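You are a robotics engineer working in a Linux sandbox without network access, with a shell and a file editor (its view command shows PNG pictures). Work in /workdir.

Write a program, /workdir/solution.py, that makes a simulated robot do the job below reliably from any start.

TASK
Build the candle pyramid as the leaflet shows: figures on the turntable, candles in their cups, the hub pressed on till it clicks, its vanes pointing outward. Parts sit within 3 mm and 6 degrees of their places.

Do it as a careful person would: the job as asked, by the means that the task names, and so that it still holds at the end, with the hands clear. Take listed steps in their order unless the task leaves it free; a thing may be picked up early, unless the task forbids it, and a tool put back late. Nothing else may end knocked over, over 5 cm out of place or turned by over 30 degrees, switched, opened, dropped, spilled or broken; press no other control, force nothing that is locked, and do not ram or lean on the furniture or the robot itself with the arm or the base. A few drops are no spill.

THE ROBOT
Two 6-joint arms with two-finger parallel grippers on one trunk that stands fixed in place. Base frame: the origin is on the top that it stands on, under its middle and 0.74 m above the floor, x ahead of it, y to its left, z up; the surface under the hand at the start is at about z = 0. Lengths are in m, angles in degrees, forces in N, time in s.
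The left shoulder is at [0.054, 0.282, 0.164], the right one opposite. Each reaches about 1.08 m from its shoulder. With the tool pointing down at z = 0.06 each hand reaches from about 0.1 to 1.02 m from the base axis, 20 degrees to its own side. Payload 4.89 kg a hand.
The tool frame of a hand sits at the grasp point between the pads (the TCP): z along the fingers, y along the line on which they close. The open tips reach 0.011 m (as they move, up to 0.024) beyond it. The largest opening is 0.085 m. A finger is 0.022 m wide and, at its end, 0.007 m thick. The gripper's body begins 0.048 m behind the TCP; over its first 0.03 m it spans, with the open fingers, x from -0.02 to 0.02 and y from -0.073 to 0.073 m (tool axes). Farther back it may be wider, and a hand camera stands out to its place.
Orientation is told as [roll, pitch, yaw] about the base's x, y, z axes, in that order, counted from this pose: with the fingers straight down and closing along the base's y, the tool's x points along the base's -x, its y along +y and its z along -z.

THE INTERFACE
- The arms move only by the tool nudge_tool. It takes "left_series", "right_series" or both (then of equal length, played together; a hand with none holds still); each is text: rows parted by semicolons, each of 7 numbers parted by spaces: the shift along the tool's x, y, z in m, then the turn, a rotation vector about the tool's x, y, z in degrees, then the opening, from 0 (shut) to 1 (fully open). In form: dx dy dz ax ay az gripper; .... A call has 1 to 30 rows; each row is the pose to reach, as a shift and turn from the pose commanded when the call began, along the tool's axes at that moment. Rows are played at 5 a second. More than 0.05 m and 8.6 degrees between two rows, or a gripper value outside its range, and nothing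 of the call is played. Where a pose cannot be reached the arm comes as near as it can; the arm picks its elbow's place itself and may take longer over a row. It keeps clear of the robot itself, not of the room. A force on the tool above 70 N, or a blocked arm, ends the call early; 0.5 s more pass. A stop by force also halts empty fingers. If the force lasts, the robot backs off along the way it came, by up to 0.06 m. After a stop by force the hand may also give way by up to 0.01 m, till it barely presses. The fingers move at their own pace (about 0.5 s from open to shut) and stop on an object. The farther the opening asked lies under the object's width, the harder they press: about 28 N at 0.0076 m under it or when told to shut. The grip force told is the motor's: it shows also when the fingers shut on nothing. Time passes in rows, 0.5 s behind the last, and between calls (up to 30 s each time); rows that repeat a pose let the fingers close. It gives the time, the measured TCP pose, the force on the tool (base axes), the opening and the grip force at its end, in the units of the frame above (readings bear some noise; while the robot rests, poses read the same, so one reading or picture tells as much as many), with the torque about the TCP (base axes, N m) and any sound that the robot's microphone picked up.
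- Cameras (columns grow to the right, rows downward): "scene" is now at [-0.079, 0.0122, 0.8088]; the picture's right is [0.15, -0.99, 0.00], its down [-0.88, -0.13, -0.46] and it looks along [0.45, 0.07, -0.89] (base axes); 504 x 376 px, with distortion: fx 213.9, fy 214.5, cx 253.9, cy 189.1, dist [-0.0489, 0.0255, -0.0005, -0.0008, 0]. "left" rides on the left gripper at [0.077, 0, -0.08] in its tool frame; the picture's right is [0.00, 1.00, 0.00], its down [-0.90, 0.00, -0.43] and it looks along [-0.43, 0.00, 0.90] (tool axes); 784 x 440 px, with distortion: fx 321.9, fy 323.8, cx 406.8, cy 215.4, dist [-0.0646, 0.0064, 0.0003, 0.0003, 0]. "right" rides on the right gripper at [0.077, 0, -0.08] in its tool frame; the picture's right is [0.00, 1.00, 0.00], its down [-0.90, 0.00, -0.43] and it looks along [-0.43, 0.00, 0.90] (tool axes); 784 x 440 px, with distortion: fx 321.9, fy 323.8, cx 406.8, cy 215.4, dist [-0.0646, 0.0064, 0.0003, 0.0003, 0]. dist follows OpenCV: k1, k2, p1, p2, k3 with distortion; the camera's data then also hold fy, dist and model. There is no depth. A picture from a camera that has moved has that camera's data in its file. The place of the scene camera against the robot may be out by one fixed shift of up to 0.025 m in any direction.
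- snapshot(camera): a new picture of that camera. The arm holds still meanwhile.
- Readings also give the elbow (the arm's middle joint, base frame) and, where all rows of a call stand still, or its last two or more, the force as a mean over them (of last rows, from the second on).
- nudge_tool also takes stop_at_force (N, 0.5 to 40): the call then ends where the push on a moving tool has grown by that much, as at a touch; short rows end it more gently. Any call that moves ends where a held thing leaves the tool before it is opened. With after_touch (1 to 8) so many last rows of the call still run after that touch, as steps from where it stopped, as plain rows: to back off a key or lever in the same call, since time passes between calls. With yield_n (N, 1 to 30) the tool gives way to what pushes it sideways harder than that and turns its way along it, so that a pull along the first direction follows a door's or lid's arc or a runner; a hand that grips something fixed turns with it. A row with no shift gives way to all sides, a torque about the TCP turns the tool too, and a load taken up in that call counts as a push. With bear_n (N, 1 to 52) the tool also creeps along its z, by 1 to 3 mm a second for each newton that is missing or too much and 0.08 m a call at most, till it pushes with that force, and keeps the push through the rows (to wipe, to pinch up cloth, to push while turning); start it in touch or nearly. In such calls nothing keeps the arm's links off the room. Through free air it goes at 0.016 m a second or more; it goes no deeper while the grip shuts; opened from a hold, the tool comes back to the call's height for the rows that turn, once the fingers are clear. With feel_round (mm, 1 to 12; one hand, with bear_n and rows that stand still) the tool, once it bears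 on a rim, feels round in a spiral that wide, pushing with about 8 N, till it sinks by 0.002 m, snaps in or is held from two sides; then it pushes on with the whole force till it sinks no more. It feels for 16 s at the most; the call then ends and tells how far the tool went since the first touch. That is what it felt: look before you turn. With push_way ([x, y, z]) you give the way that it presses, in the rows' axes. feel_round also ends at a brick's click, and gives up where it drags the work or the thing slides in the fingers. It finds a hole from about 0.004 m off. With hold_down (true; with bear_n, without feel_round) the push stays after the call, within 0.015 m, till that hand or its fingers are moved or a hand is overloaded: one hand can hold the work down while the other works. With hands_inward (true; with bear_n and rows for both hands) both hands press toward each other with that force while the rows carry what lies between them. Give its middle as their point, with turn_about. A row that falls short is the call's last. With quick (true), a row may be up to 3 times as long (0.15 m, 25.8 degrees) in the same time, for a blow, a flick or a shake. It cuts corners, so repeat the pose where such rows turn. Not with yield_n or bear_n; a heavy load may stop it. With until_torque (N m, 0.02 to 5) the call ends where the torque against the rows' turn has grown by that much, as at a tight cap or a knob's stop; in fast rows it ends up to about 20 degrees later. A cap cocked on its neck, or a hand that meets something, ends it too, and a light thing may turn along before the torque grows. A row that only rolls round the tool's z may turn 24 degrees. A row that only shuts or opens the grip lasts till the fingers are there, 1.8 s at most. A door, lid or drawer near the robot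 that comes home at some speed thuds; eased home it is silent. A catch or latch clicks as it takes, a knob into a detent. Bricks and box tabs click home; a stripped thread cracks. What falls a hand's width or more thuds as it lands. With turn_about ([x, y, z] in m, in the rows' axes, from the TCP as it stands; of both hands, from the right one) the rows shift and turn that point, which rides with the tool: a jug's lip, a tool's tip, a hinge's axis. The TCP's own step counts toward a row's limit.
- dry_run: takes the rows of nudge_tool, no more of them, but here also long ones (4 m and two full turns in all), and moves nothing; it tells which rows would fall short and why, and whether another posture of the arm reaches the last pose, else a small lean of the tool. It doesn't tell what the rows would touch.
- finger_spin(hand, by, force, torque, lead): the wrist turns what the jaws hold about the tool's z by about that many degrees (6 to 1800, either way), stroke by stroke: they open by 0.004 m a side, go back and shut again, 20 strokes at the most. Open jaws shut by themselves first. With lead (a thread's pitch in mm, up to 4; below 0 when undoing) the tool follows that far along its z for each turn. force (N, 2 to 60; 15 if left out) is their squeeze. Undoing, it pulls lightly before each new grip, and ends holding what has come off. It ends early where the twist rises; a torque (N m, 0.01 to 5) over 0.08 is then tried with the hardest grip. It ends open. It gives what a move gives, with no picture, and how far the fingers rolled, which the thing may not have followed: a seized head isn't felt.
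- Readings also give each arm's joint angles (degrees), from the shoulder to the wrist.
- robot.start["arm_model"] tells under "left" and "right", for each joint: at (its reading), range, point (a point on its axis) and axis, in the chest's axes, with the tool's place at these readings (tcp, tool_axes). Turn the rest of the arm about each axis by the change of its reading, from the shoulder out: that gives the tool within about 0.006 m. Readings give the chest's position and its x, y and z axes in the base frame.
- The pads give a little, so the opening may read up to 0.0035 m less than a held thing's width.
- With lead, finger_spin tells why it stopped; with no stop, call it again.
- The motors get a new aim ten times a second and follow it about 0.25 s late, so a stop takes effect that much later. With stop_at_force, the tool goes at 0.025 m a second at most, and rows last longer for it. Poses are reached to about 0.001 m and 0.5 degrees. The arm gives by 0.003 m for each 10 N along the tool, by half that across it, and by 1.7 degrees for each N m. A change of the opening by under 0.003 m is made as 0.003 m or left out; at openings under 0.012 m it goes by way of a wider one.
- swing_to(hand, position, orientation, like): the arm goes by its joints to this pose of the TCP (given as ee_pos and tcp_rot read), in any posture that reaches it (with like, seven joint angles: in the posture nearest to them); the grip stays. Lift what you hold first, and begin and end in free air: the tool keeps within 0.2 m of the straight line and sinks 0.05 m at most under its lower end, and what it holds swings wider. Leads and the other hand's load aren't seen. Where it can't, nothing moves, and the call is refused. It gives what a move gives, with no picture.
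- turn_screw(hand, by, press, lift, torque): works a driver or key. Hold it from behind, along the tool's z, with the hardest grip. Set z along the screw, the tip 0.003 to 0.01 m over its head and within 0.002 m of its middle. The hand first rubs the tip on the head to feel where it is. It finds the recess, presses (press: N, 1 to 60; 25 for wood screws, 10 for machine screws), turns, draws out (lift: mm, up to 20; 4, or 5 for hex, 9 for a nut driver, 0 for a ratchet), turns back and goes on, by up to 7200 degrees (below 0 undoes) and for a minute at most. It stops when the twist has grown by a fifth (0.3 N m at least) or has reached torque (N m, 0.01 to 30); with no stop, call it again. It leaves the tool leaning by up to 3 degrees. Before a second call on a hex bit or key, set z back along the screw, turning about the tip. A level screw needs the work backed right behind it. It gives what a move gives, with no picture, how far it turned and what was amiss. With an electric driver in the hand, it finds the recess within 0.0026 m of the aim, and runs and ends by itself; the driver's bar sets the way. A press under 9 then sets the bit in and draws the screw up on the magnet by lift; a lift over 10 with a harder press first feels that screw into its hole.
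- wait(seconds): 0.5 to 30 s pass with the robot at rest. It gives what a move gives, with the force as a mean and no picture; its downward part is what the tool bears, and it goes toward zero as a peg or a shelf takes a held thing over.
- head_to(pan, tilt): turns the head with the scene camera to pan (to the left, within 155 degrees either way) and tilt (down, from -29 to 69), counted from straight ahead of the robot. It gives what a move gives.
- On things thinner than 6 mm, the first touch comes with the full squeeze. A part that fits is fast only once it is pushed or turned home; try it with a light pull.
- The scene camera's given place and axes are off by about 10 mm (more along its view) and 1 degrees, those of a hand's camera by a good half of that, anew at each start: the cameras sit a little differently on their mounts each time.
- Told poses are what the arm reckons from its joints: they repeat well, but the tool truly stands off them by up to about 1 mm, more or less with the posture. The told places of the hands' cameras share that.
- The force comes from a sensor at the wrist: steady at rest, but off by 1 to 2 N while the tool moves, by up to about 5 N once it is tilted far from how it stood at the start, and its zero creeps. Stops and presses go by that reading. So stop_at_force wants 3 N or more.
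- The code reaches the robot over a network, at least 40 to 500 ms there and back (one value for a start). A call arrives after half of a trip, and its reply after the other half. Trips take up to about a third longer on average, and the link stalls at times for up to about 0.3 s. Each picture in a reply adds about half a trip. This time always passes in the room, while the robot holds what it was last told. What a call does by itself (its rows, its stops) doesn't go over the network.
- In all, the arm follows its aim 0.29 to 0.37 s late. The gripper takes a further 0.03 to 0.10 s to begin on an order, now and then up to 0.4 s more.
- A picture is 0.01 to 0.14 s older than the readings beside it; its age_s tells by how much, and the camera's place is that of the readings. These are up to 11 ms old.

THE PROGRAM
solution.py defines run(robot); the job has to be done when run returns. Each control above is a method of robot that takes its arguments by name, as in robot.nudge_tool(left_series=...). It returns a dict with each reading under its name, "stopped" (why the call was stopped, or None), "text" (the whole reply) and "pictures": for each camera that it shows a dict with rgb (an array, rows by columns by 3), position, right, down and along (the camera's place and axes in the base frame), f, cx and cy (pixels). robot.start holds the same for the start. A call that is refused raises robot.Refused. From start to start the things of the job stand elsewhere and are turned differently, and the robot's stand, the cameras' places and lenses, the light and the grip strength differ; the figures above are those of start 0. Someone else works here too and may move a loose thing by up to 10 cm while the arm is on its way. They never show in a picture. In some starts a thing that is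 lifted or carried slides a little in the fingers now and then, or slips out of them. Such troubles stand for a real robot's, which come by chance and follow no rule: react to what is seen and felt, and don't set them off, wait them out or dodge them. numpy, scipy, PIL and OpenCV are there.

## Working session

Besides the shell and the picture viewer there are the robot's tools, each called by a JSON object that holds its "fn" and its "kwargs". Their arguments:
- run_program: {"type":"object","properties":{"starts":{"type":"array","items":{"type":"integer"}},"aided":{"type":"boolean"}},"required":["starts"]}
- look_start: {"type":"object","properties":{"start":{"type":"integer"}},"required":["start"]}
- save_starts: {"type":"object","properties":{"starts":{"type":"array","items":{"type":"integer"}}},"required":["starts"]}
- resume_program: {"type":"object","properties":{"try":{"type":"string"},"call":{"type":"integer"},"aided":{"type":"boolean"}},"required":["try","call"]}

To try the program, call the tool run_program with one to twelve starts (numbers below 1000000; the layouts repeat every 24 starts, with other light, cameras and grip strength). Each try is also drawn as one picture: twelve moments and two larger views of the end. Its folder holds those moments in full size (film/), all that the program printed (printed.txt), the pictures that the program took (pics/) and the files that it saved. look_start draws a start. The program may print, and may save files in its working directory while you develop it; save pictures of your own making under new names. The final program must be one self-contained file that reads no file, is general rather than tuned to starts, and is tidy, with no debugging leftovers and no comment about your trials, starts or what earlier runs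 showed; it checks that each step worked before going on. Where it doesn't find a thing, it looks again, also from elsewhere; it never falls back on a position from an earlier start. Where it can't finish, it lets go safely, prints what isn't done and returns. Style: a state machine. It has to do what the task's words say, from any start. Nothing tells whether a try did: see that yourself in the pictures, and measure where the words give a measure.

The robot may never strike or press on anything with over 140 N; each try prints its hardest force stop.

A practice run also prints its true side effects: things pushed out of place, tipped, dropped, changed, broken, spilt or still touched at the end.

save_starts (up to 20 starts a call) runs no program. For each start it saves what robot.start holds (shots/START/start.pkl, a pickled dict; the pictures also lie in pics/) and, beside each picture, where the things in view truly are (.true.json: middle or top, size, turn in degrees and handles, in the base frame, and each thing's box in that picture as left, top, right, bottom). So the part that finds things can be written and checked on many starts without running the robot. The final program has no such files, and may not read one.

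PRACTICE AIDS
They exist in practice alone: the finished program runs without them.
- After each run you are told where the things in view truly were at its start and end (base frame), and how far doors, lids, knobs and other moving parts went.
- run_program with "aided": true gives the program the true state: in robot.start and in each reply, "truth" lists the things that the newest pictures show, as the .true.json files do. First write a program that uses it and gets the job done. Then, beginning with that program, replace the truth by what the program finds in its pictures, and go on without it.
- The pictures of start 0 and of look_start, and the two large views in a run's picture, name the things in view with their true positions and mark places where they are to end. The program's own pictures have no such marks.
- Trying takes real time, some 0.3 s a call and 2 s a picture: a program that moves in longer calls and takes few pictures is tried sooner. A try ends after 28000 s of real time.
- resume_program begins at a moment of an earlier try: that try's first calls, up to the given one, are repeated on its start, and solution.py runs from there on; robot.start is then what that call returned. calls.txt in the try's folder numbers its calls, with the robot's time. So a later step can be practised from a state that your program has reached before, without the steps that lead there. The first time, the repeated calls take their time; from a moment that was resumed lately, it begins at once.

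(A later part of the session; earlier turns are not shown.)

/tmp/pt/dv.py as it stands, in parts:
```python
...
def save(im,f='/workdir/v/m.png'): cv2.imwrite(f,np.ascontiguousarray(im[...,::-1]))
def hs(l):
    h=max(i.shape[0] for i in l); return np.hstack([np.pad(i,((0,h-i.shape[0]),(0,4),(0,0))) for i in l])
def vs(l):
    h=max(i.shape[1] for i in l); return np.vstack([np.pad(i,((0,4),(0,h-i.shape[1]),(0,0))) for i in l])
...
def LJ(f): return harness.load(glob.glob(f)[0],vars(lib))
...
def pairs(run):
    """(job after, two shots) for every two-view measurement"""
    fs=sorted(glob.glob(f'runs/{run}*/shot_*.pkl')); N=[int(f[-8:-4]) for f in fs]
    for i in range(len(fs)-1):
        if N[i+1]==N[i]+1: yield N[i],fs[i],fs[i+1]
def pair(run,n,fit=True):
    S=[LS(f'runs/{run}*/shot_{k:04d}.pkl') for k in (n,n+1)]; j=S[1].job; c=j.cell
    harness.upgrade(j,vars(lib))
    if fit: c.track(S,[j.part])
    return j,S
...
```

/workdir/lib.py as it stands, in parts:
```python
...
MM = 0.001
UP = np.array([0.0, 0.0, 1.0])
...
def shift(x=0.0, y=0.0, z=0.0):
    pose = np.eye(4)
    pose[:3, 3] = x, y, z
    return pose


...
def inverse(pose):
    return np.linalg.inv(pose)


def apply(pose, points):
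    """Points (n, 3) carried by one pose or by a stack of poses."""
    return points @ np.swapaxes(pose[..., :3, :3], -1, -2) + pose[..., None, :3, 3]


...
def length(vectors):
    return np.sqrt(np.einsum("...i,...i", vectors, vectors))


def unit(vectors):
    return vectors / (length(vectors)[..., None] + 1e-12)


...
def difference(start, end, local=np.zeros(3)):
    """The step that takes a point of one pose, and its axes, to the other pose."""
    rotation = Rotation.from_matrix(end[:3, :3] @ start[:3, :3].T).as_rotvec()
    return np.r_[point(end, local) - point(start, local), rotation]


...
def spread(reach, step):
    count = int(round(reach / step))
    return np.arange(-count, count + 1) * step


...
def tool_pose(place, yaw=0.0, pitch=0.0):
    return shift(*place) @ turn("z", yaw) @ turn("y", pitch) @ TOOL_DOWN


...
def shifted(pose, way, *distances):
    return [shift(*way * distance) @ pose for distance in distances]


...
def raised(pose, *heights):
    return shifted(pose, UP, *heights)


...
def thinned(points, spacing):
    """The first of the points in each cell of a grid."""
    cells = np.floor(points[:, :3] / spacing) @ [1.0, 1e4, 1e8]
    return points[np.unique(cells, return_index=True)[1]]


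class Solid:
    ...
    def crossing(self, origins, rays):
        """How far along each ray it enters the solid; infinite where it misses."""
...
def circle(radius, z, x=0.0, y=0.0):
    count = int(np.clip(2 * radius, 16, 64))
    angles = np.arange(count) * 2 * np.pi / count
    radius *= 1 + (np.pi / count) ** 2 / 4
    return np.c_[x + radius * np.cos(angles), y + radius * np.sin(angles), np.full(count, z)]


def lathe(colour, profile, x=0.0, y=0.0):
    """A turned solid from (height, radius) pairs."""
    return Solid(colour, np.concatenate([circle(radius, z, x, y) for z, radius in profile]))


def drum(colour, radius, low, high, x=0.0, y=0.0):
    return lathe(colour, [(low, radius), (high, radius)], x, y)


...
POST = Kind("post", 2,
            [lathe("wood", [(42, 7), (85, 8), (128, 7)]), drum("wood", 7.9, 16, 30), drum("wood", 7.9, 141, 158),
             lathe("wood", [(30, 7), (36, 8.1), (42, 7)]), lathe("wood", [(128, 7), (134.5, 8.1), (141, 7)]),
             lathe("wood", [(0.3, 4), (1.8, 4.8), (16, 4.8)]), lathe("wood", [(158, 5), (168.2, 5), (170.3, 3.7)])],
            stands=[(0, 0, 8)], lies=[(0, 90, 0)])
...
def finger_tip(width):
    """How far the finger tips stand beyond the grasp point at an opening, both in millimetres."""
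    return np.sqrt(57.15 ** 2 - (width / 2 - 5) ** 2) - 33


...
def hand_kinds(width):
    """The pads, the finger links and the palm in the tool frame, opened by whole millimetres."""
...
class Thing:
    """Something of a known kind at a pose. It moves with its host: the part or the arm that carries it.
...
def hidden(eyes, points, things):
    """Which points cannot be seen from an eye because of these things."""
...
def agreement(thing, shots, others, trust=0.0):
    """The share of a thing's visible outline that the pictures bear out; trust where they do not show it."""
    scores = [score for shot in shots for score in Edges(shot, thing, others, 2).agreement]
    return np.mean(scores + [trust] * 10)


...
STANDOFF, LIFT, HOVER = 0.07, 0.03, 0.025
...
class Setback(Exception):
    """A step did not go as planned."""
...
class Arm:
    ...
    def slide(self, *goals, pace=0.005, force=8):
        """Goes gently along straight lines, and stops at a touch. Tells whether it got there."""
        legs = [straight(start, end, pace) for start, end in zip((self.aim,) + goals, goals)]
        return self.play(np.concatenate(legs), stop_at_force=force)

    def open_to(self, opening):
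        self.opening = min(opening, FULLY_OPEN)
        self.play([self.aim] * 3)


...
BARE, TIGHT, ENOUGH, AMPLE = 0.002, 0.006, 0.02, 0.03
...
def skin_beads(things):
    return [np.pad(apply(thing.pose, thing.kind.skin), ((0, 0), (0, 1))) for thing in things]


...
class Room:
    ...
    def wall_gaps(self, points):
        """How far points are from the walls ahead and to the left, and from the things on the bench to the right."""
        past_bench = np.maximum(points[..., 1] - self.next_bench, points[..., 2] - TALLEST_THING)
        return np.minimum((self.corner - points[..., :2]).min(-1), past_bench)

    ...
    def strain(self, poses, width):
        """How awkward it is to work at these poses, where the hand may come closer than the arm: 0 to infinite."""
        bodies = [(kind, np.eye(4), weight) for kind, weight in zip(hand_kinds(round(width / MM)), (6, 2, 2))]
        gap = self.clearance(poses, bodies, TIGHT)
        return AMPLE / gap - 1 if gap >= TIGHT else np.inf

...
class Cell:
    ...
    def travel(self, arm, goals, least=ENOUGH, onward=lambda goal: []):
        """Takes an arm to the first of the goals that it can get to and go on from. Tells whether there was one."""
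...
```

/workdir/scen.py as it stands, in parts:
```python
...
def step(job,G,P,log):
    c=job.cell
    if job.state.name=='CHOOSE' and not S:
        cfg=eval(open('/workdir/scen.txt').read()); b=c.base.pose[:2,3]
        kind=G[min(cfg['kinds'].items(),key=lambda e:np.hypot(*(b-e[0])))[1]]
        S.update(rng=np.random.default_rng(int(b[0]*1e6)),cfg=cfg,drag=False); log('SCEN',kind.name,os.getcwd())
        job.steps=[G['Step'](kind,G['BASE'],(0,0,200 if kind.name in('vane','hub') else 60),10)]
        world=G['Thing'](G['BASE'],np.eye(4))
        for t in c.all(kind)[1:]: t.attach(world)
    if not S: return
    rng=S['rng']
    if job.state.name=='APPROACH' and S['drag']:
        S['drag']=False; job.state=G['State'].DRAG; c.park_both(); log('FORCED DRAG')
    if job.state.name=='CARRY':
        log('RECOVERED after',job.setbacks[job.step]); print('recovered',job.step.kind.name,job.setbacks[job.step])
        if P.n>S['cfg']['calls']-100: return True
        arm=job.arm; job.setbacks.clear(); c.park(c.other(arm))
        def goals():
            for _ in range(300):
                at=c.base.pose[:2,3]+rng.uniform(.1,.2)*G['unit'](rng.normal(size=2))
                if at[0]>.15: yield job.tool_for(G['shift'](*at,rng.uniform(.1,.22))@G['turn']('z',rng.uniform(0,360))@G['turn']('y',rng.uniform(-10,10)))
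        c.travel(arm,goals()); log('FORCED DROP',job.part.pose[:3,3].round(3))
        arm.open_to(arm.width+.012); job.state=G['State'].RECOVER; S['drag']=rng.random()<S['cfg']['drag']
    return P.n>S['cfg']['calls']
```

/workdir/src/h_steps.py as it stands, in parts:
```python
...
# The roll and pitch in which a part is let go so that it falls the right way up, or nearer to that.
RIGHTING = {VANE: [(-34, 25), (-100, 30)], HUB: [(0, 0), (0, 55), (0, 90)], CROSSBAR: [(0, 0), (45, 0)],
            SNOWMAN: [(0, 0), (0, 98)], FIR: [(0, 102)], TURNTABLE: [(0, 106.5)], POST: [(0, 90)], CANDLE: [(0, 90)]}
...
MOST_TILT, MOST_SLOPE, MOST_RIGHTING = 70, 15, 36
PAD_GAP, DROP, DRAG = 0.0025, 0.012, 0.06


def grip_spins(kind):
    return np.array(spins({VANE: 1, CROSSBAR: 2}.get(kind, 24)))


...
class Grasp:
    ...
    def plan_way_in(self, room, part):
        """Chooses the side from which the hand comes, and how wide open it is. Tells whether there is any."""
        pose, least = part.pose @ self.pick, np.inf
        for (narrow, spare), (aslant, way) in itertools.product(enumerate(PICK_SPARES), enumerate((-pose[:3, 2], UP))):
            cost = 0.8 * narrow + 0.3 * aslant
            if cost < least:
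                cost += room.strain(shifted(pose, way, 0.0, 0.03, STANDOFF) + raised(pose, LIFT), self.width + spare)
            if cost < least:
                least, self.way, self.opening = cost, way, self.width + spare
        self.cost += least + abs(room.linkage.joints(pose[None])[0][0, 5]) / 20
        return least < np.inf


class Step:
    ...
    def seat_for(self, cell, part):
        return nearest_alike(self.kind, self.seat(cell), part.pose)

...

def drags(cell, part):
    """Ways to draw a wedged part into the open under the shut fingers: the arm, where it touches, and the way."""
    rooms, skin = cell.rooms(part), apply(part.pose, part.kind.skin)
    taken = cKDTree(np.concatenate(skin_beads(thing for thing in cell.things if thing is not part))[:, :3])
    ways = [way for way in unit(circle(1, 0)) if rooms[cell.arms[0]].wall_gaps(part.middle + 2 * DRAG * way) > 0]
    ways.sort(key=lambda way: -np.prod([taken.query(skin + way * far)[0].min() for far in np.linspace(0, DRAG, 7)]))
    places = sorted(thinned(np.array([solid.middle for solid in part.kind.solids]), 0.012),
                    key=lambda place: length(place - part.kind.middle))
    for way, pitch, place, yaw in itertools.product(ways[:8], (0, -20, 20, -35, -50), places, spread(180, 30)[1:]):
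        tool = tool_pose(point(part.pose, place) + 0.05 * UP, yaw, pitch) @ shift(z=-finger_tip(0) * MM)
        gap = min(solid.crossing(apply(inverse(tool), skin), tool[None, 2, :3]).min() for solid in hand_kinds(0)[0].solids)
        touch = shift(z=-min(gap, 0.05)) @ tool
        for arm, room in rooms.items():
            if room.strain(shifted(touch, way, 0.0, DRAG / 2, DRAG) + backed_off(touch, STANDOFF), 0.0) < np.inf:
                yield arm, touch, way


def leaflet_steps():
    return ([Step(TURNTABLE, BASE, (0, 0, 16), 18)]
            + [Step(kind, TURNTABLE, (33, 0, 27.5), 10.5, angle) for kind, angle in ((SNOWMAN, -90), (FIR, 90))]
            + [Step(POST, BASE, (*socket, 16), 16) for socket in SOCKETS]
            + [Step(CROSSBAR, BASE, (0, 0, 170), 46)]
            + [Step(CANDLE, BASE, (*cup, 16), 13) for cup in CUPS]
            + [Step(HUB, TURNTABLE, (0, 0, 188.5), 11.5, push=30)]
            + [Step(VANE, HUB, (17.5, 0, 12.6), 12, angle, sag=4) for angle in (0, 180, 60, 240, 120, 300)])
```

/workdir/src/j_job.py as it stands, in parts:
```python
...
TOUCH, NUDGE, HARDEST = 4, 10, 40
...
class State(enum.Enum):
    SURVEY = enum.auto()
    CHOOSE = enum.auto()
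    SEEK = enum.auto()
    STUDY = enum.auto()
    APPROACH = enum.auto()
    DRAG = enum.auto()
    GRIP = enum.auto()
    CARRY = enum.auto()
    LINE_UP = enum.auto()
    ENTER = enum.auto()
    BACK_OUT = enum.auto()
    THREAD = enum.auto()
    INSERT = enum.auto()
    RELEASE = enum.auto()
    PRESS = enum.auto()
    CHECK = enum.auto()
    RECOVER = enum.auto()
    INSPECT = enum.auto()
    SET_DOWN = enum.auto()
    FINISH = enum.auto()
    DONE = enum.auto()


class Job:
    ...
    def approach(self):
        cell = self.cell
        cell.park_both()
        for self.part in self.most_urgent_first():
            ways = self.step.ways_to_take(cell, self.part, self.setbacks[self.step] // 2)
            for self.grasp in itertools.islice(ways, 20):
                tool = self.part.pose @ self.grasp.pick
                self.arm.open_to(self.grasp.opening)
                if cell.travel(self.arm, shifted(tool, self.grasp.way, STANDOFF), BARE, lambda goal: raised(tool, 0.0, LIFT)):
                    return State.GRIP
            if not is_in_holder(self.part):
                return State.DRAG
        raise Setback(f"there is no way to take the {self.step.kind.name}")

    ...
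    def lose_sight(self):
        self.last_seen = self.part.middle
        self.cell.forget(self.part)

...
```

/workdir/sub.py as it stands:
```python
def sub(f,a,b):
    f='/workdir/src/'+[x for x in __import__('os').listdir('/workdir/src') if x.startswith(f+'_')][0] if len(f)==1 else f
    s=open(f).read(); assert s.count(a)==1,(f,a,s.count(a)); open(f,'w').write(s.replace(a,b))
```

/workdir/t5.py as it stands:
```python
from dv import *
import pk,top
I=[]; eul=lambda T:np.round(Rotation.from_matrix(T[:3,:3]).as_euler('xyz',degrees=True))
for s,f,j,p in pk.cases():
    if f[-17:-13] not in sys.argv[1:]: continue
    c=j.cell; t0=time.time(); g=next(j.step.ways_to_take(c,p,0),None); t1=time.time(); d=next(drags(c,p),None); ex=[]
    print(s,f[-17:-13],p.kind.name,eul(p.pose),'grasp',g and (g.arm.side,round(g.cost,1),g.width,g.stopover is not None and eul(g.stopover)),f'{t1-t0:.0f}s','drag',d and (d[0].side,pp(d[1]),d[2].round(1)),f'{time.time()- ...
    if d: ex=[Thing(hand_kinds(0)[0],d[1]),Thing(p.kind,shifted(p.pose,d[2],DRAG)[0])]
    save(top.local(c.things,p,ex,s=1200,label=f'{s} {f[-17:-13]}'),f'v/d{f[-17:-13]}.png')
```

View /workdir/v/m.png

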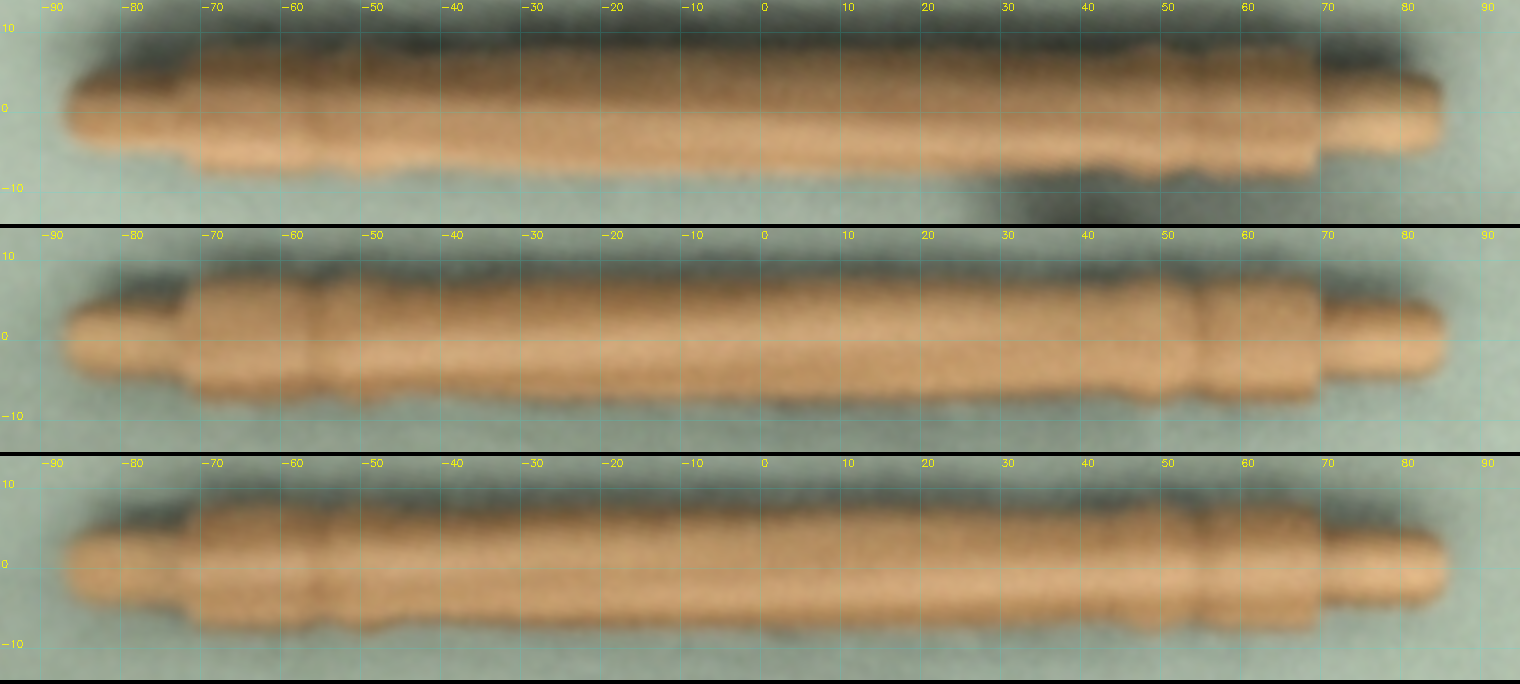

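```bash
cd /workdir; export OMP_NUM_THREADS=1; cat > t6.py <<'E'
from dv import *
for run in ('030_start96','030_start98','030_start101'):
    o=[]
    for n,a,b in pairs(run):
        if not 150<n<300: continue
        j=LJ(b)['job']
        if j.part is None or j.part.kind is not POST or j.state.name not in('INSERT','CHECK'): continue
        j,X=pair(run,n); d=difference(j.step.seat_for(j.cell,j.part),j.part.pose); o.append(f"{j.state.name[:3]} z{d[2]*1e3:.2f} a{agreement(j.part,X,j.cell.things):.2f}")
    print(run,' | '.join(o))
E
python3 t6.py; python3 - <<'E'
from sub import sub
sub('b','''            [lathe("wood", [(42, 7), (85, 8), (128, 7)]), drum("wood", 7.9, 16, 30), drum("wood", 7.9, 141, 158),
             lathe("wood", [(30, 7), (36, 8.1), (42, 7)]), lathe("wood", [(128, 7), (134.5, 8.1), (141, 7)]),
             lathe("wood", [(0.3, 4), (1.8, 4.8), (16, 4.8)]), lathe("wood", [(158, 5), (168.2, 5), (170.3, 3.7)])],''','''            [lathe("wood", [(42, 7), (85, 8), (128, 7)]), drum("wood", 7.9, 16, 30), drum("wood", 7.9, 140, 154),
             lathe("wood", [(30, 7), (36, 8.1), (42, 7)]), lathe("wood", [(128, 7), (134, 8.1), (140, 7)]),
             lathe("wood", [(0.3, 4), (1.8, 4.8), (16, 4.8)]), lathe("wood", [(154, 4.8), (168.2, 4.8), (170, 3.8)])],''')
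sub('h','VANE: [(-34, 25), (-100, 30)]','VANE: [(-34, 25), (-15, 60), (-15, 80)]')
sub('h','''        pose, least = part.pose @ self.pick, np.inf
''','''        pose, skin, least = part.pose @ self.pick, apply(part.pose, part.kind.skin), np.inf
''')
sub('h','''            if cost < least:
                least, self.way''','''            pads = Thing(hand_kinds(round((self.width + spare) / MM) - 4)[0], pose)
            if cost < least and not hidden(skin - STANDOFF * way, skin, [pads]).any():
                least, self.way''')
s=open('src/h_steps.py').read()
a=s.index('def drags'); b=s.index('def leaflet_steps')
s=s[:a]+'''def sweeps(cell, part):
    """Ways to push a wedged part into the open with the shut fingers: the arm, its pose beside the part, the way."""
    rooms, skin, pads = cell.rooms(part), apply(part.pose, part.kind.skin), hand_kinds(0)[0]
    taken = cKDTree(np.concatenate(skin_beads(thing for thing in cell.things if thing is not part))[:, :3])
    ways = [way for way in unit(circle(1, 0)) if rooms[cell.arms[0]].wall_gaps(part.middle + 2 * SWEEP * way) > 0]
    ways.sort(key=lambda way: -np.prod([taken.query(skin + way * far)[0].min() for far in np.linspace(0, SWEEP, 7)]))
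    places = sorted(thinned(skin[np.argsort(-skin[:, 2])], 0.015), key=lambda place: length(place - part.middle))
    for way, pitch, place, yaw in itertools.product(ways[:8], (0, -25, 25, -50), places, spread(180, 30)[1:]):
        tool = tool_pose((0, 0, 0), yaw, pitch) @ shift(z=-finger_tip(0) * MM)
        for depth in (0.012, 0.004):
            lowest = max(PAD_GAP, place[2] - depth) - apply(tool, pads.corners)[:, 2].min()
            far = shift(*(place - 0.2 * way)[:2], lowest) @ tool
            origins, ray = apply(inverse(far), skin - 0.002 * UP), -way[None] @ far[:3, :3]
            gap = min(solid.crossing(origins, ray).min() for solid in pads.solids)
            if 0.16 < gap < 0.2:
                poses = shifted(far, way, *gap + np.linspace(-0.005, SWEEP, 4))
                for arm, room in rooms.items():
                    if room.strain(poses + raised(poses[0], STANDOFF), 0.0) < np.inf:
                        yield arm, poses[0], poses[-1]


'''+s[b:]
open('src/h_steps.py','w').write(s)
sub('h','PAD_GAP, DROP, DRAG = 0.0025, 0.012, 0.06','PAD_GAP, DROP, SWEEP = 0.0025, 0.012, 0.045')
sub('j','    DRAG = enum','    SWEEP = enum')
sub('j','return State.DRAG','return State.SWEEP')
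s=open('src/j_job.py').read()
a=s.index('    def drag'); b=s.index('    def grip')
s=s[:a]+'''    def sweep(self):
        """Pushes a part out of a place that is too narrow for the open fingers."""
        for arm, start, end in itertools.islice(sweeps(self.cell, self.part), 20):
            arm.open_to(0.0)
            if self.cell.travel(arm, raised(start, STANDOFF), BARE):
                if arm.slide(start, pace=0.003, force=TOUCH):
                    arm.slide(end, pace=0.002, force=TOUCH)
                self.lose_sight()
                raise Setback(f"the {self.part.kind.name} had to be pushed into the open")
        raise Setback(f"the {self.part.kind.name} is out of reach")

'''+s[b:]
open('src/j_job.py','w').write(s)
sub('scen.py',"State'].DRAG","State'].SWEEP")
sub('t5.py','drags(c,p)','sweeps(c,p)'); sub('t5.py',',d[2].round(1)',''); sub('t5.py','Thing(p.kind,shifted(p.pose,d[2],DRAG)[0])','Thing(hand_kinds(0)[0],d[2])')
E
./build.sh; python3 t6.py
(timeout 500 python3 t5.py 0161 0167 0300 0510 0593 > v/a.txt 2>&1 & timeout 500 python3 t5.py 0718 0606 0692 0770 0720 > v/b.txt 2>&1; wait); cat v/a.txt v/b.txt
python3 -c "
from dv import *
I=[cv2.imread(f)[...,::-1] for f in sorted(glob.glob('v/d0???.png'))]; save(vs([hs(I[:5]),hs(I[5:])]))"
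```

```text
030_start96 INS z-0.18 a0.86 | CHE z-0.37 a0.92 | INS z0.39 a0.78 | CHE z0.28 a0.88
030_start98 INS z0.19 a0.70 | CHE z0.11 a0.83 | INS z-0.17 a0.72 | CHE z-0.23 a0.88
030_start101 INS z-0.11 a0.75 | CHE z-0.22 a0.92 | INS z-0.10 a0.77 | CHE z-0.06 a0.89
030_start96 INS z0.05 a0.89 | CHE z-0.02 a0.93 | INS z0.63 a0.80 | CHE z0.73 a0.88
030_start98 INS z0.44 a0.69 | CHE z0.44 a0.88 | INS z0.18 a0.71 | CHE z0.15 a0.88
030_start101 INS z0.14 a0.75 | CHE z0.11 a0.93 | INS z0.07 a0.79 | CHE z0.26 a0.91
94 0161 fir [-141.   75. -157.] grasp None 1s drag ('right', '[361.1 117.7 51.0] yaw 180.0 tilt 155.0') 6s
97 0167 fir [ 134.   73. -157.] grasp None 1s drag ('right', '[454.0 182.4 26.4] yaw 180.0 tilt 180.0') 29s
102 0300 candle [-82.  80. 131.] grasp None 50s drag ('right', '[354.0 -22.4 78.2] yaw -0.0 tilt 155.0') 61s
96 0510 vane [168.  -1. 173.] grasp ('right', np.float64(9.6), 0.008, array([-15.,  60., -90.])) 36s drag ('right', '[217.0 -89.5 26.4] yaw 60.0 tilt 180.0') 1s
96 0593 vane [-62.   2. -86.] grasp ('left', np.float64(6.4), 0.008, array([-34.,  25., -45.])) 21s drag ('right', '[265.1 -137.0 36.8] yaw 150.0 tilt 180.0') 1s
96 0718 vane [-21.  10. -48.] grasp None 6s drag ('right', '[324.6 -152.6 26.4] yaw 120.0 tilt 180.0') 6s
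98 0606 vane [-34.   8. -65.] grasp None 5s drag ('right', '[520.2 -93.4 28.8] yaw -90.0 tilt 155.0') 15s
98 0692 vane [131.   0. -73.] grasp None 0s drag ('right', '[301.6 -98.3 33.1] yaw -150.0 tilt 180.0') 2s
101 0770 vane [129.  -1.  86.] grasp None 0s drag ('right', '[452.5 -135.8 28.8] yaw -120.0 tilt 155.0') 7s
103 0720 vane [138.  -0.  26.] grasp None 0s drag None 134s
```

View /workdir/v/m.png

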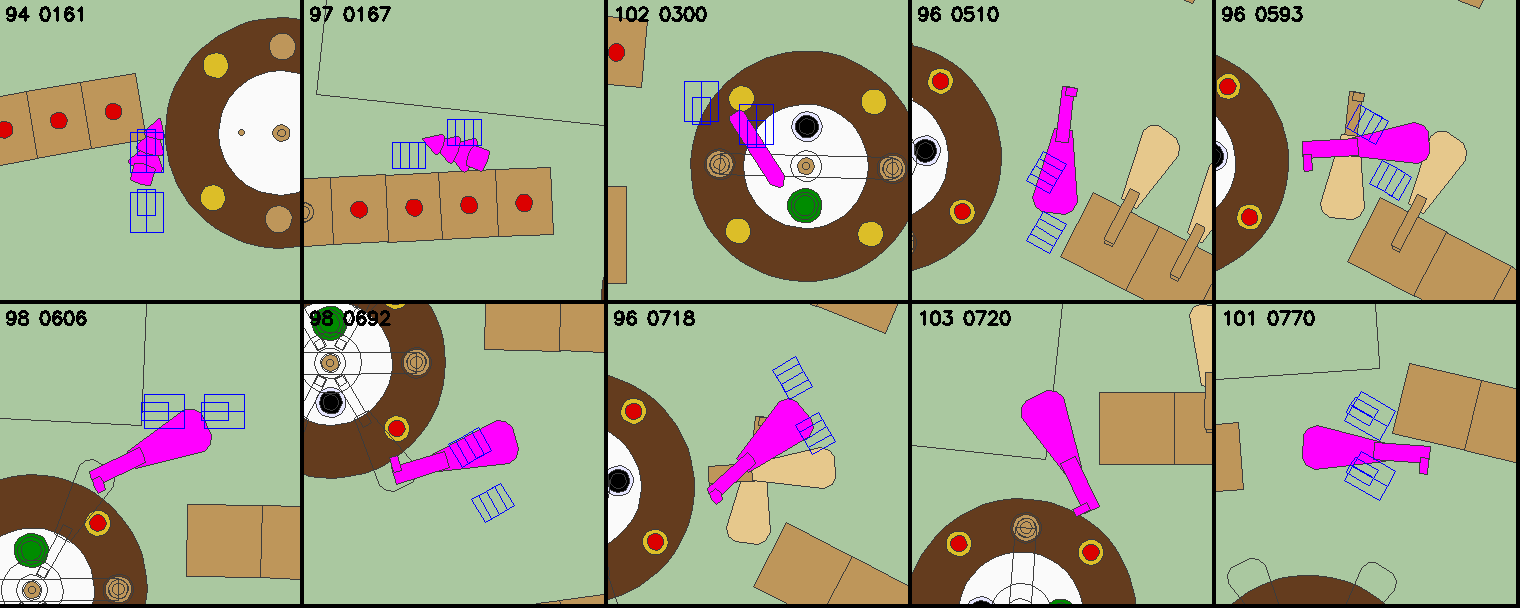

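```bash
cd /workdir; ls; wc -l src/*; cat build.sh dev.sh; ls runs | tail -30
```

```text
__pycache__
build.sh
cal0.npy
cal0.py
conv.py
dev.sh
devlib.py
drop.off
dv.py
ev.sh
exp1.txt
final_031.py
gs.py
harness.py
inv.py
kin.py
lg.sh
lib.py
mont.py
pics
pk.py
plan_test.py
pm.py
pt.sh
runs
scen.py
scen.txt
shapefit.py
shots
sk.py
sl.py
slide_test.py
solution.py
src
src_028
src_031
st.sh
start0
sub.py
t.py
t2.py
t3.py
t4.py
t5.py
t6.py
t7.py
t8.py
t9.py
tips.py
top.py
v
vis0.py
vw
why.py
  134 src/a_geometry.py
  212 src/b_shapes.py
  486 src/c_vision.py
   89 src/d_kinematics.py
   93 src/e_arm.py
  138 src/f_room.py
  283 src/g_cell.py
  201 src/h_steps.py
  328 src/j_job.py
 1964 total
#!/bin/bash
cd /workdir
cat src/[a-z]_*.py > ${1:-lib.py}
#!/bin/bash
# dev.sh [resume-pickle] [stop-expression]
cd /workdir; ./build.sh; ./build.sh solution.py
R=None; [ -n "$1" ] && R="'/workdir/$1'"
cat >> solution.py <<F


def run(robot):
    import sys; sys.path.insert(0,'/workdir')
    import harness; harness.drive(robot,globals(),$R,lambda job:${2:-False})
F
030_start96
030_start97
030_start98
030_start99
031_start104
031_start105
031_start106
031_start107
031_start108
031_start109
031_start110
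031_start111
031_start112
031_start124
032_start113
032_start114
032_start115
032_start116
032_start117
032_start118
032_start119
032_start120
033_start113
033_start114
033_start115
033_start116
033_start117
033_start118
033_start119
033_start120
```

```bash
cd /workdir; cat src/j_job.py
```

```text
# ---------------------------------------------------------------- the job

MOST_SETBACKS, MOST_USES = 12, 3
TOUCH, NUDGE, HARDEST = 4, 10, 40
OVER_RIM, SEATED, POST_TENON = 0.003, 0.0015, 0.016
FEELERS = np.array([(0, 0), (0, 0), (0, 0.8), (0, -0.8), (0.8, 0), (-0.8, 0)]) * MM


class State(enum.Enum):
    SURVEY = enum.auto()
    CHOOSE = enum.auto()
    SEEK = enum.auto()
    STUDY = enum.auto()
    APPROACH = enum.auto()
    SWEEP = enum.auto()
    GRIP = enum.auto()
    CARRY = enum.auto()
    LINE_UP = enum.auto()
    ENTER = enum.auto()
    BACK_OUT = enum.auto()
    THREAD = enum.auto()
    INSERT = enum.auto()
    RELEASE = enum.auto()
    PRESS = enum.auto()
    CHECK = enum.auto()
    RECOVER = enum.auto()
    INSPECT = enum.auto()
    SET_DOWN = enum.auto()
    FINISH = enum.auto()
    DONE = enum.auto()


class Job:
    """The state machine. Each state has the method of its name, which returns the next state."""

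    def __init__(self, robot):
        self.robot, self.cell, self.steps = robot, Cell(robot), leaflet_steps()
        self.state = State.SURVEY
        self.step = self.part = self.grasp = self.origin = self.rim = self.entry = None
        self.last_seen = np.r_[SURE_TABLE.mean(0), 0.0]
        self.misses = 0
        self.setbacks = collections.Counter()

    def advance(self):
        try:
            self.state = getattr(self, self.state.name.lower())()
        except (Setback, self.robot.Refused) as setback:
            print(f"{self.state.name}: {setback}")
            self.setbacks[self.step] += 1
            onward = State.RECOVER if self.setbacks[self.step] < MOST_SETBACKS else State.SET_DOWN
            self.state = {State.SET_DOWN: State.FINISH, State.FINISH: State.DONE}.get(self.state, onward)

    @property
    def arm(self):
        return self.grasp.arm

    @property
    def holding(self):
        return any(self.cell.load(arm) for arm in self.cell.arms)

    @property
    def clicked(self):
        return "snap" in self.arm.heard or "click" in self.arm.heard

    def survey(self):
        self.cell.survey()
        return State.CHOOSE

    def choose(self):
        self.step = next((step for step in self.steps if not step.part), None)
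        if not self.step:
            return State.INSPECT
        return State.SEEK if self.cell.missing(PARTS) else State.STUDY

    def seek(self):
        self.cell.seek(PARTS, self.last_seen * [1, 1, 0])
        return State.STUDY if self.cell.loose(self.step.kind) else State.FINISH

    def study(self):
        """The snowman is to look outward, and his face shows only from nearby."""
        self.part = self.cell.loose(self.step.kind)[0]
        if self.part.kind is SNOWMAN and not self.cell.study_face(self.part):
            self.lose_sight()
            raise Setback("the snowman's face is not seen")
        return State.APPROACH

    def approach(self):
        cell = self.cell
        cell.park_both()
        for self.part in self.most_urgent_first():
            ways = self.step.ways_to_take(cell, self.part, self.setbacks[self.step] // 2)
            for self.grasp in itertools.islice(ways, 20):
                tool = self.part.pose @ self.grasp.pick
                self.arm.open_to(self.grasp.opening)
                if cell.travel(self.arm, shifted(tool, self.grasp.way, STANDOFF), BARE, lambda goal: raised(tool, 0.0, LIFT)):
                    return State.GRIP
            if not is_in_holder(self.part):
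                return State.SWEEP
        raise Setback(f"there is no way to take the {self.step.kind.name}")

    def sweep(self):
        """Pushes a part out of a place that is too narrow for the open fingers."""
        for arm, start, end in itertools.islice(sweeps(self.cell, self.part), 20):
            arm.open_to(0.0)
            if self.cell.travel(arm, raised(start, STANDOFF), BARE):
                if arm.slide(start, pace=0.003, force=TOUCH):
                    arm.slide(end, pace=0.002, force=TOUCH)
                self.lose_sight()
                raise Setback(f"the {self.part.kind.name} had to be pushed into the open")
        raise Setback(f"the {self.part.kind.name} is out of reach")

    def grip(self):
        cell, arm, part = self.cell, self.arm, self.part
        for ahead in ((STANDOFF, 0.0), (0.0,)):
            shots = [cell.look(arm)]
            settle(part, shots, cell.things, looseness(part) * [1.3, 1.3, 0.1, 0.3, 0.3, 1.7], (8, 5, 3, 1.5))
            if agreement(part, shots, cell.things, trust=1.5) < 0.8 * part.kind.convincing:
                self.lose_sight()
                raise Setback(f"the {part.kind.name} is not where it was")
            if not arm.slide(*shifted(part.pose @ self.grasp.pick, self.grasp.way, *ahead)):
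                self.lose_sight()
                raise Setback("the fingers met something")
        arm.open_to(0.0)
        if not 0.6 * self.grasp.width < arm.width < self.grasp.width + 0.004:
            self.lose_sight()
            raise Setback(f"the fingers shut to {arm.width / MM:.1f} mm")
        self.origin, arm.heard = part.pose, ""
        part.host, part.local = arm, inverse(self.grasp.tool)
        if not arm.slide(*raised(arm.aim, LIFT)):
            raise Setback(f"the {part.kind.name} does not come away")
        return State.CARRY if self.grasp.stopover is None else State.SET_DOWN

    def carry(self):
        cell, arm, step = self.cell, self.arm, self.step
        self.grasp.uses += 1
        cell.park(cell.other(arm))
        room, height = cell.room(arm), step.depth + HOVER
        tools = self.tool_for(step.seats(cell))
        costs = [step.placing_cost(room, tool, self.grasp.width) for tool in tools]
        goals = [raised(tools[index], height)[0] for index in np.argsort(costs) if costs[index] < np.inf]
        if not cell.travel(arm, goals, BARE, lambda goal: raised(goal, -height)):
            raise Setback("there is no way to the seat")
        if not cell.watch(arm, self.part, step.seat(cell), step.working_poses(*raised(arm.pose, -height))):
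            raise Setback("there is no place to watch from")
        self.misses, self.rim = 0, step.depth
        return State.LINE_UP

    def line_up(self):
        """Brings the part to just over the rim. The last bit is made by a tilt, which the arm does more finely."""
        arm, tilts = self.arm, self.part.kind is not CROSSBAR
        for near in np.linspace(0.8 if tilts else 0.45, 1.3, 7) * MM:
            self.measure(may_have_slid=True)
            goal = self.over_seat(self.rim) @ shift(*FEELERS[self.misses], OVER_RIM)
            miss = difference(self.part.pose, goal)
            if length(miss[:2]) < near and abs(miss[2]) < 1.5 * MM and length(miss[3:]) < near * (40 if tilts else 20):
                lever = self.part.pose[:3, 3] - arm.pose[:3, 3]
                tilt = np.cross(lever, miss[:3] * [1, 1, 0]) / (lever @ lever) * tilts
                self.entry = motion(np.r_[0, 0, 0, tilt], arm.aim[:3, 3]) @ arm.aim
                return State.ENTER
            if not arm.slide(*raised(self.tool_for(goal), max(0.0, -miss[2]), 0.0), force=TOUCH):
                break
        raise Setback(f"the {self.part.kind.name} does not line up")

    def enter(self):
        """Lowers the part past the rim. A crossbar that is caught at one end tips in the fingers unfelt."""
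        if not self.arm.slide(*raised(self.entry, 0.0, -2 * OVER_RIM), pace=MM, force=TOUCH):
            return State.BACK_OUT
        if self.part.kind is not CROSSBAR:
            return State.INSERT
        if self.rim > POST_TENON:
            return State.THREAD
        self.measure()
        return State.INSERT if angle_between(self.part.pose[:3, 2], UP) < 1.5 else State.BACK_OUT

    def back_out(self):
        self.arm.slide(self.entry)
        self.misses += 1
        if self.misses == len(FEELERS):
            raise Setback(f"the {self.part.kind.name} does not go in")
        return State.LINE_UP

    def thread(self):
        """Slides the crossbar down the axle to just over the posts."""
        if not self.arm.slide(self.tool_for(self.over_seat(POST_TENON + OVER_RIM)), pace=2 * MM, force=TOUCH):
            return State.BACK_OUT
        self.misses, self.rim = 0, POST_TENON
        return State.LINE_UP

    def insert(self):
        arm, slack = self.arm, SEATED * (2 if self.step.push else 1)
        arm.slide(self.tool_for(self.over_seat(-0.003)), pace=MM, force=TOUCH)
        if self.height() > slack:
            arm.slide(*raised(arm.aim, -self.height() - 0.005), pace=MM, force=NUDGE)
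        self.measure()
        return State.RELEASE if self.height() < slack else State.BACK_OUT

    def release(self):
        self.let_go()
        return State.PRESS if self.step.push else State.CHECK

    def press(self):
        """Presses on the middle of the part with the tips of the shut fingers, until it clicks."""
        arm = self.arm
        self.measure()
        top = point(self.part.pose, self.part.kind.corners.max(0) * UP)
        tools = [tool_pose(top + (finger_tip(0) + 10) * MM * UP, heading(arm.pose) + yaw) for yaw in (180, 135, 225, 0)]
        arm.open_to(0.0)
        if not self.step.is_seated(self.cell, self.part) or not self.cell.travel(arm, tools, BARE):
            raise Setback(f"the {self.part.kind.name} cannot be pressed as it sits")
        above = arm.aim
        for force in (self.step.push, HARDEST):
            arm.slide(*raised(above, -0.012 - force * 0.4 * MM), pace=MM, force=force)
            arm.slide(above, force=HARDEST)
            if self.clicked:
                arm.slide(*raised(above, 0.04))
                return State.CHECK
        raise Setback(f"the {self.part.kind.name} does not click")

    def check(self):
        self.measure()
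        if not self.step.is_seated(self.cell, self.part):
            raise Setback(f"the {self.part.kind.name} does not sit right")
        self.step.complete(self.cell, self.part)
        return State.CHOOSE

    def recover(self):
        cell = self.cell
        if self.holding:
            self.arm.open_to(0.0)
            if self.arm.width < 0.003:
                print(f"The {self.part.kind.name} has slipped out.")
                self.lose_sight()
        for arm in cell.arms:
            cell.withdraw(arm)
        return State.SURVEY if cell.floor else State.INSPECT

    def inspect(self):
        """Looks over all that is built, and opens the steps again whose parts are not in their places."""
        cell = self.cell
        cell.review()
        for step in self.steps:
            if step.part and not (step.part in cell.things and step.is_seated(cell, step.part)):
                print(f"The {step.kind.name} is no longer in its place.")
                step.part.attach(None)
                step.part = None
        if self.step and not self.step.part and self.part in cell.loose(self.step.kind) and cell.all(self.step.host):
            if self.clicked if self.step.push else self.step.is_seated(cell, self.part):
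                self.step.complete(cell, self.part)
        due = next((step for step in self.steps if not step.part), None)
        if self.holding:
            usable = due is self.step and self.grasp.stopover is None and self.grasp.uses < MOST_USES
            return State.CARRY if usable else State.SET_DOWN
        return State.CHOOSE if due else State.FINISH

    def set_down(self):
        """Lays a held part down at its stopover or where it was taken from, or else on a free spot."""
        cell = self.cell
        if self.holding:
            arm, pose = self.arm, self.origin if self.grasp.stopover is None else self.grasp.stopover
            poses = [pose] + [shift(*spot - pose[:2, 3]) @ pose for spot in cell.free_spots(self.part)]
            cell.withdraw(arm)
            cell.park(cell.other(arm))
            cell.travel(arm, (goal for each in poses for goal in raised(self.tool_for(each), 0.04, 0.1)), BARE)
            lowest = raised(arm.aim, (self.tool_for(pose) - arm.aim)[2, 3] - MM)[0]
            if arm.slide(*raised(lowest, 2 * DROP), force=TOUCH):
                arm.slide(lowest, pace=MM, force=TOUCH)
            self.let_go()
            self.lose_sight()
            self.setbacks[self.step] += 1
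        return State.CHOOSE if self.setbacks[self.step] < MOST_SETBACKS else State.FINISH

    def finish(self):
        left = [step.kind.name for step in self.steps if not step.part]
        print(f"Not in place: {', '.join(left)}." if left else "The pyramid is built.")
        for arm in self.cell.arms:
            self.cell.withdraw(arm)
        self.cell.park_both()
        return State.DONE

    # What the states share.

    def most_urgent_first(self):
        """The parts that suit the step: first any that is in the way, then the hardest to take as the last of them."""
        parts = self.cell.loose(self.step.kind)
        *sooner, last = [step for step in self.steps if step.kind is self.step.kind and not step.part]
        later = copy.copy(self.cell)
        later.things = [thing for thing in later.things if thing not in parts]
        later.things += [Thing(step.kind, step.seat(later)) for step in sooner]
        if sooner:
            parts.sort(key=lambda part: last.ease(later.rooms(), part, last.seats(later)))
        return sorted(parts, key=self.cell.is_over_base, reverse=True)

    def measure(self, may_have_slid=False):
        """Fits the part and all that is built to a picture from each hand."""
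        cell, part = self.cell, self.part
        shots = [cell.look(arm) for arm in cell.arms]
        for gone in cell.track(shots, [part]):
            raise Setback(f"the {gone.kind.name} is not where it was")
        if may_have_slid:
            find_slid(part, self.arm.pose, shots, cell.things)
        if part.kind is SNOWMAN:
            find_face(part, shots, cell.things, reach=25, margin=2.0)
        if agreement(part, shots, cell.things) < 0.6 * part.kind.convincing:
            raise Setback(f"the {part.kind.name} is not where it should be")

    def let_go(self):
        self.part.attach(None)
        self.arm.open_to(self.arm.width + RELEASE_SPARE)
        self.arm.slide(*backed_off(self.arm.aim, STANDOFF))

    def lose_sight(self):
        self.last_seen = self.part.middle
        self.cell.forget(self.part)

    def tool_for(self, pose):
        return pose @ inverse(self.part.local)

    def height(self):
        return (self.part.pose - self.step.seat(self.cell))[2, 3]

    def over_seat(self, height):
        return self.step.seat_for(self.cell, self.part) @ shift(z=height)


def run(robot):
    job = Job(robot)
    while job.state is not State.DONE:
        job.advance()
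```

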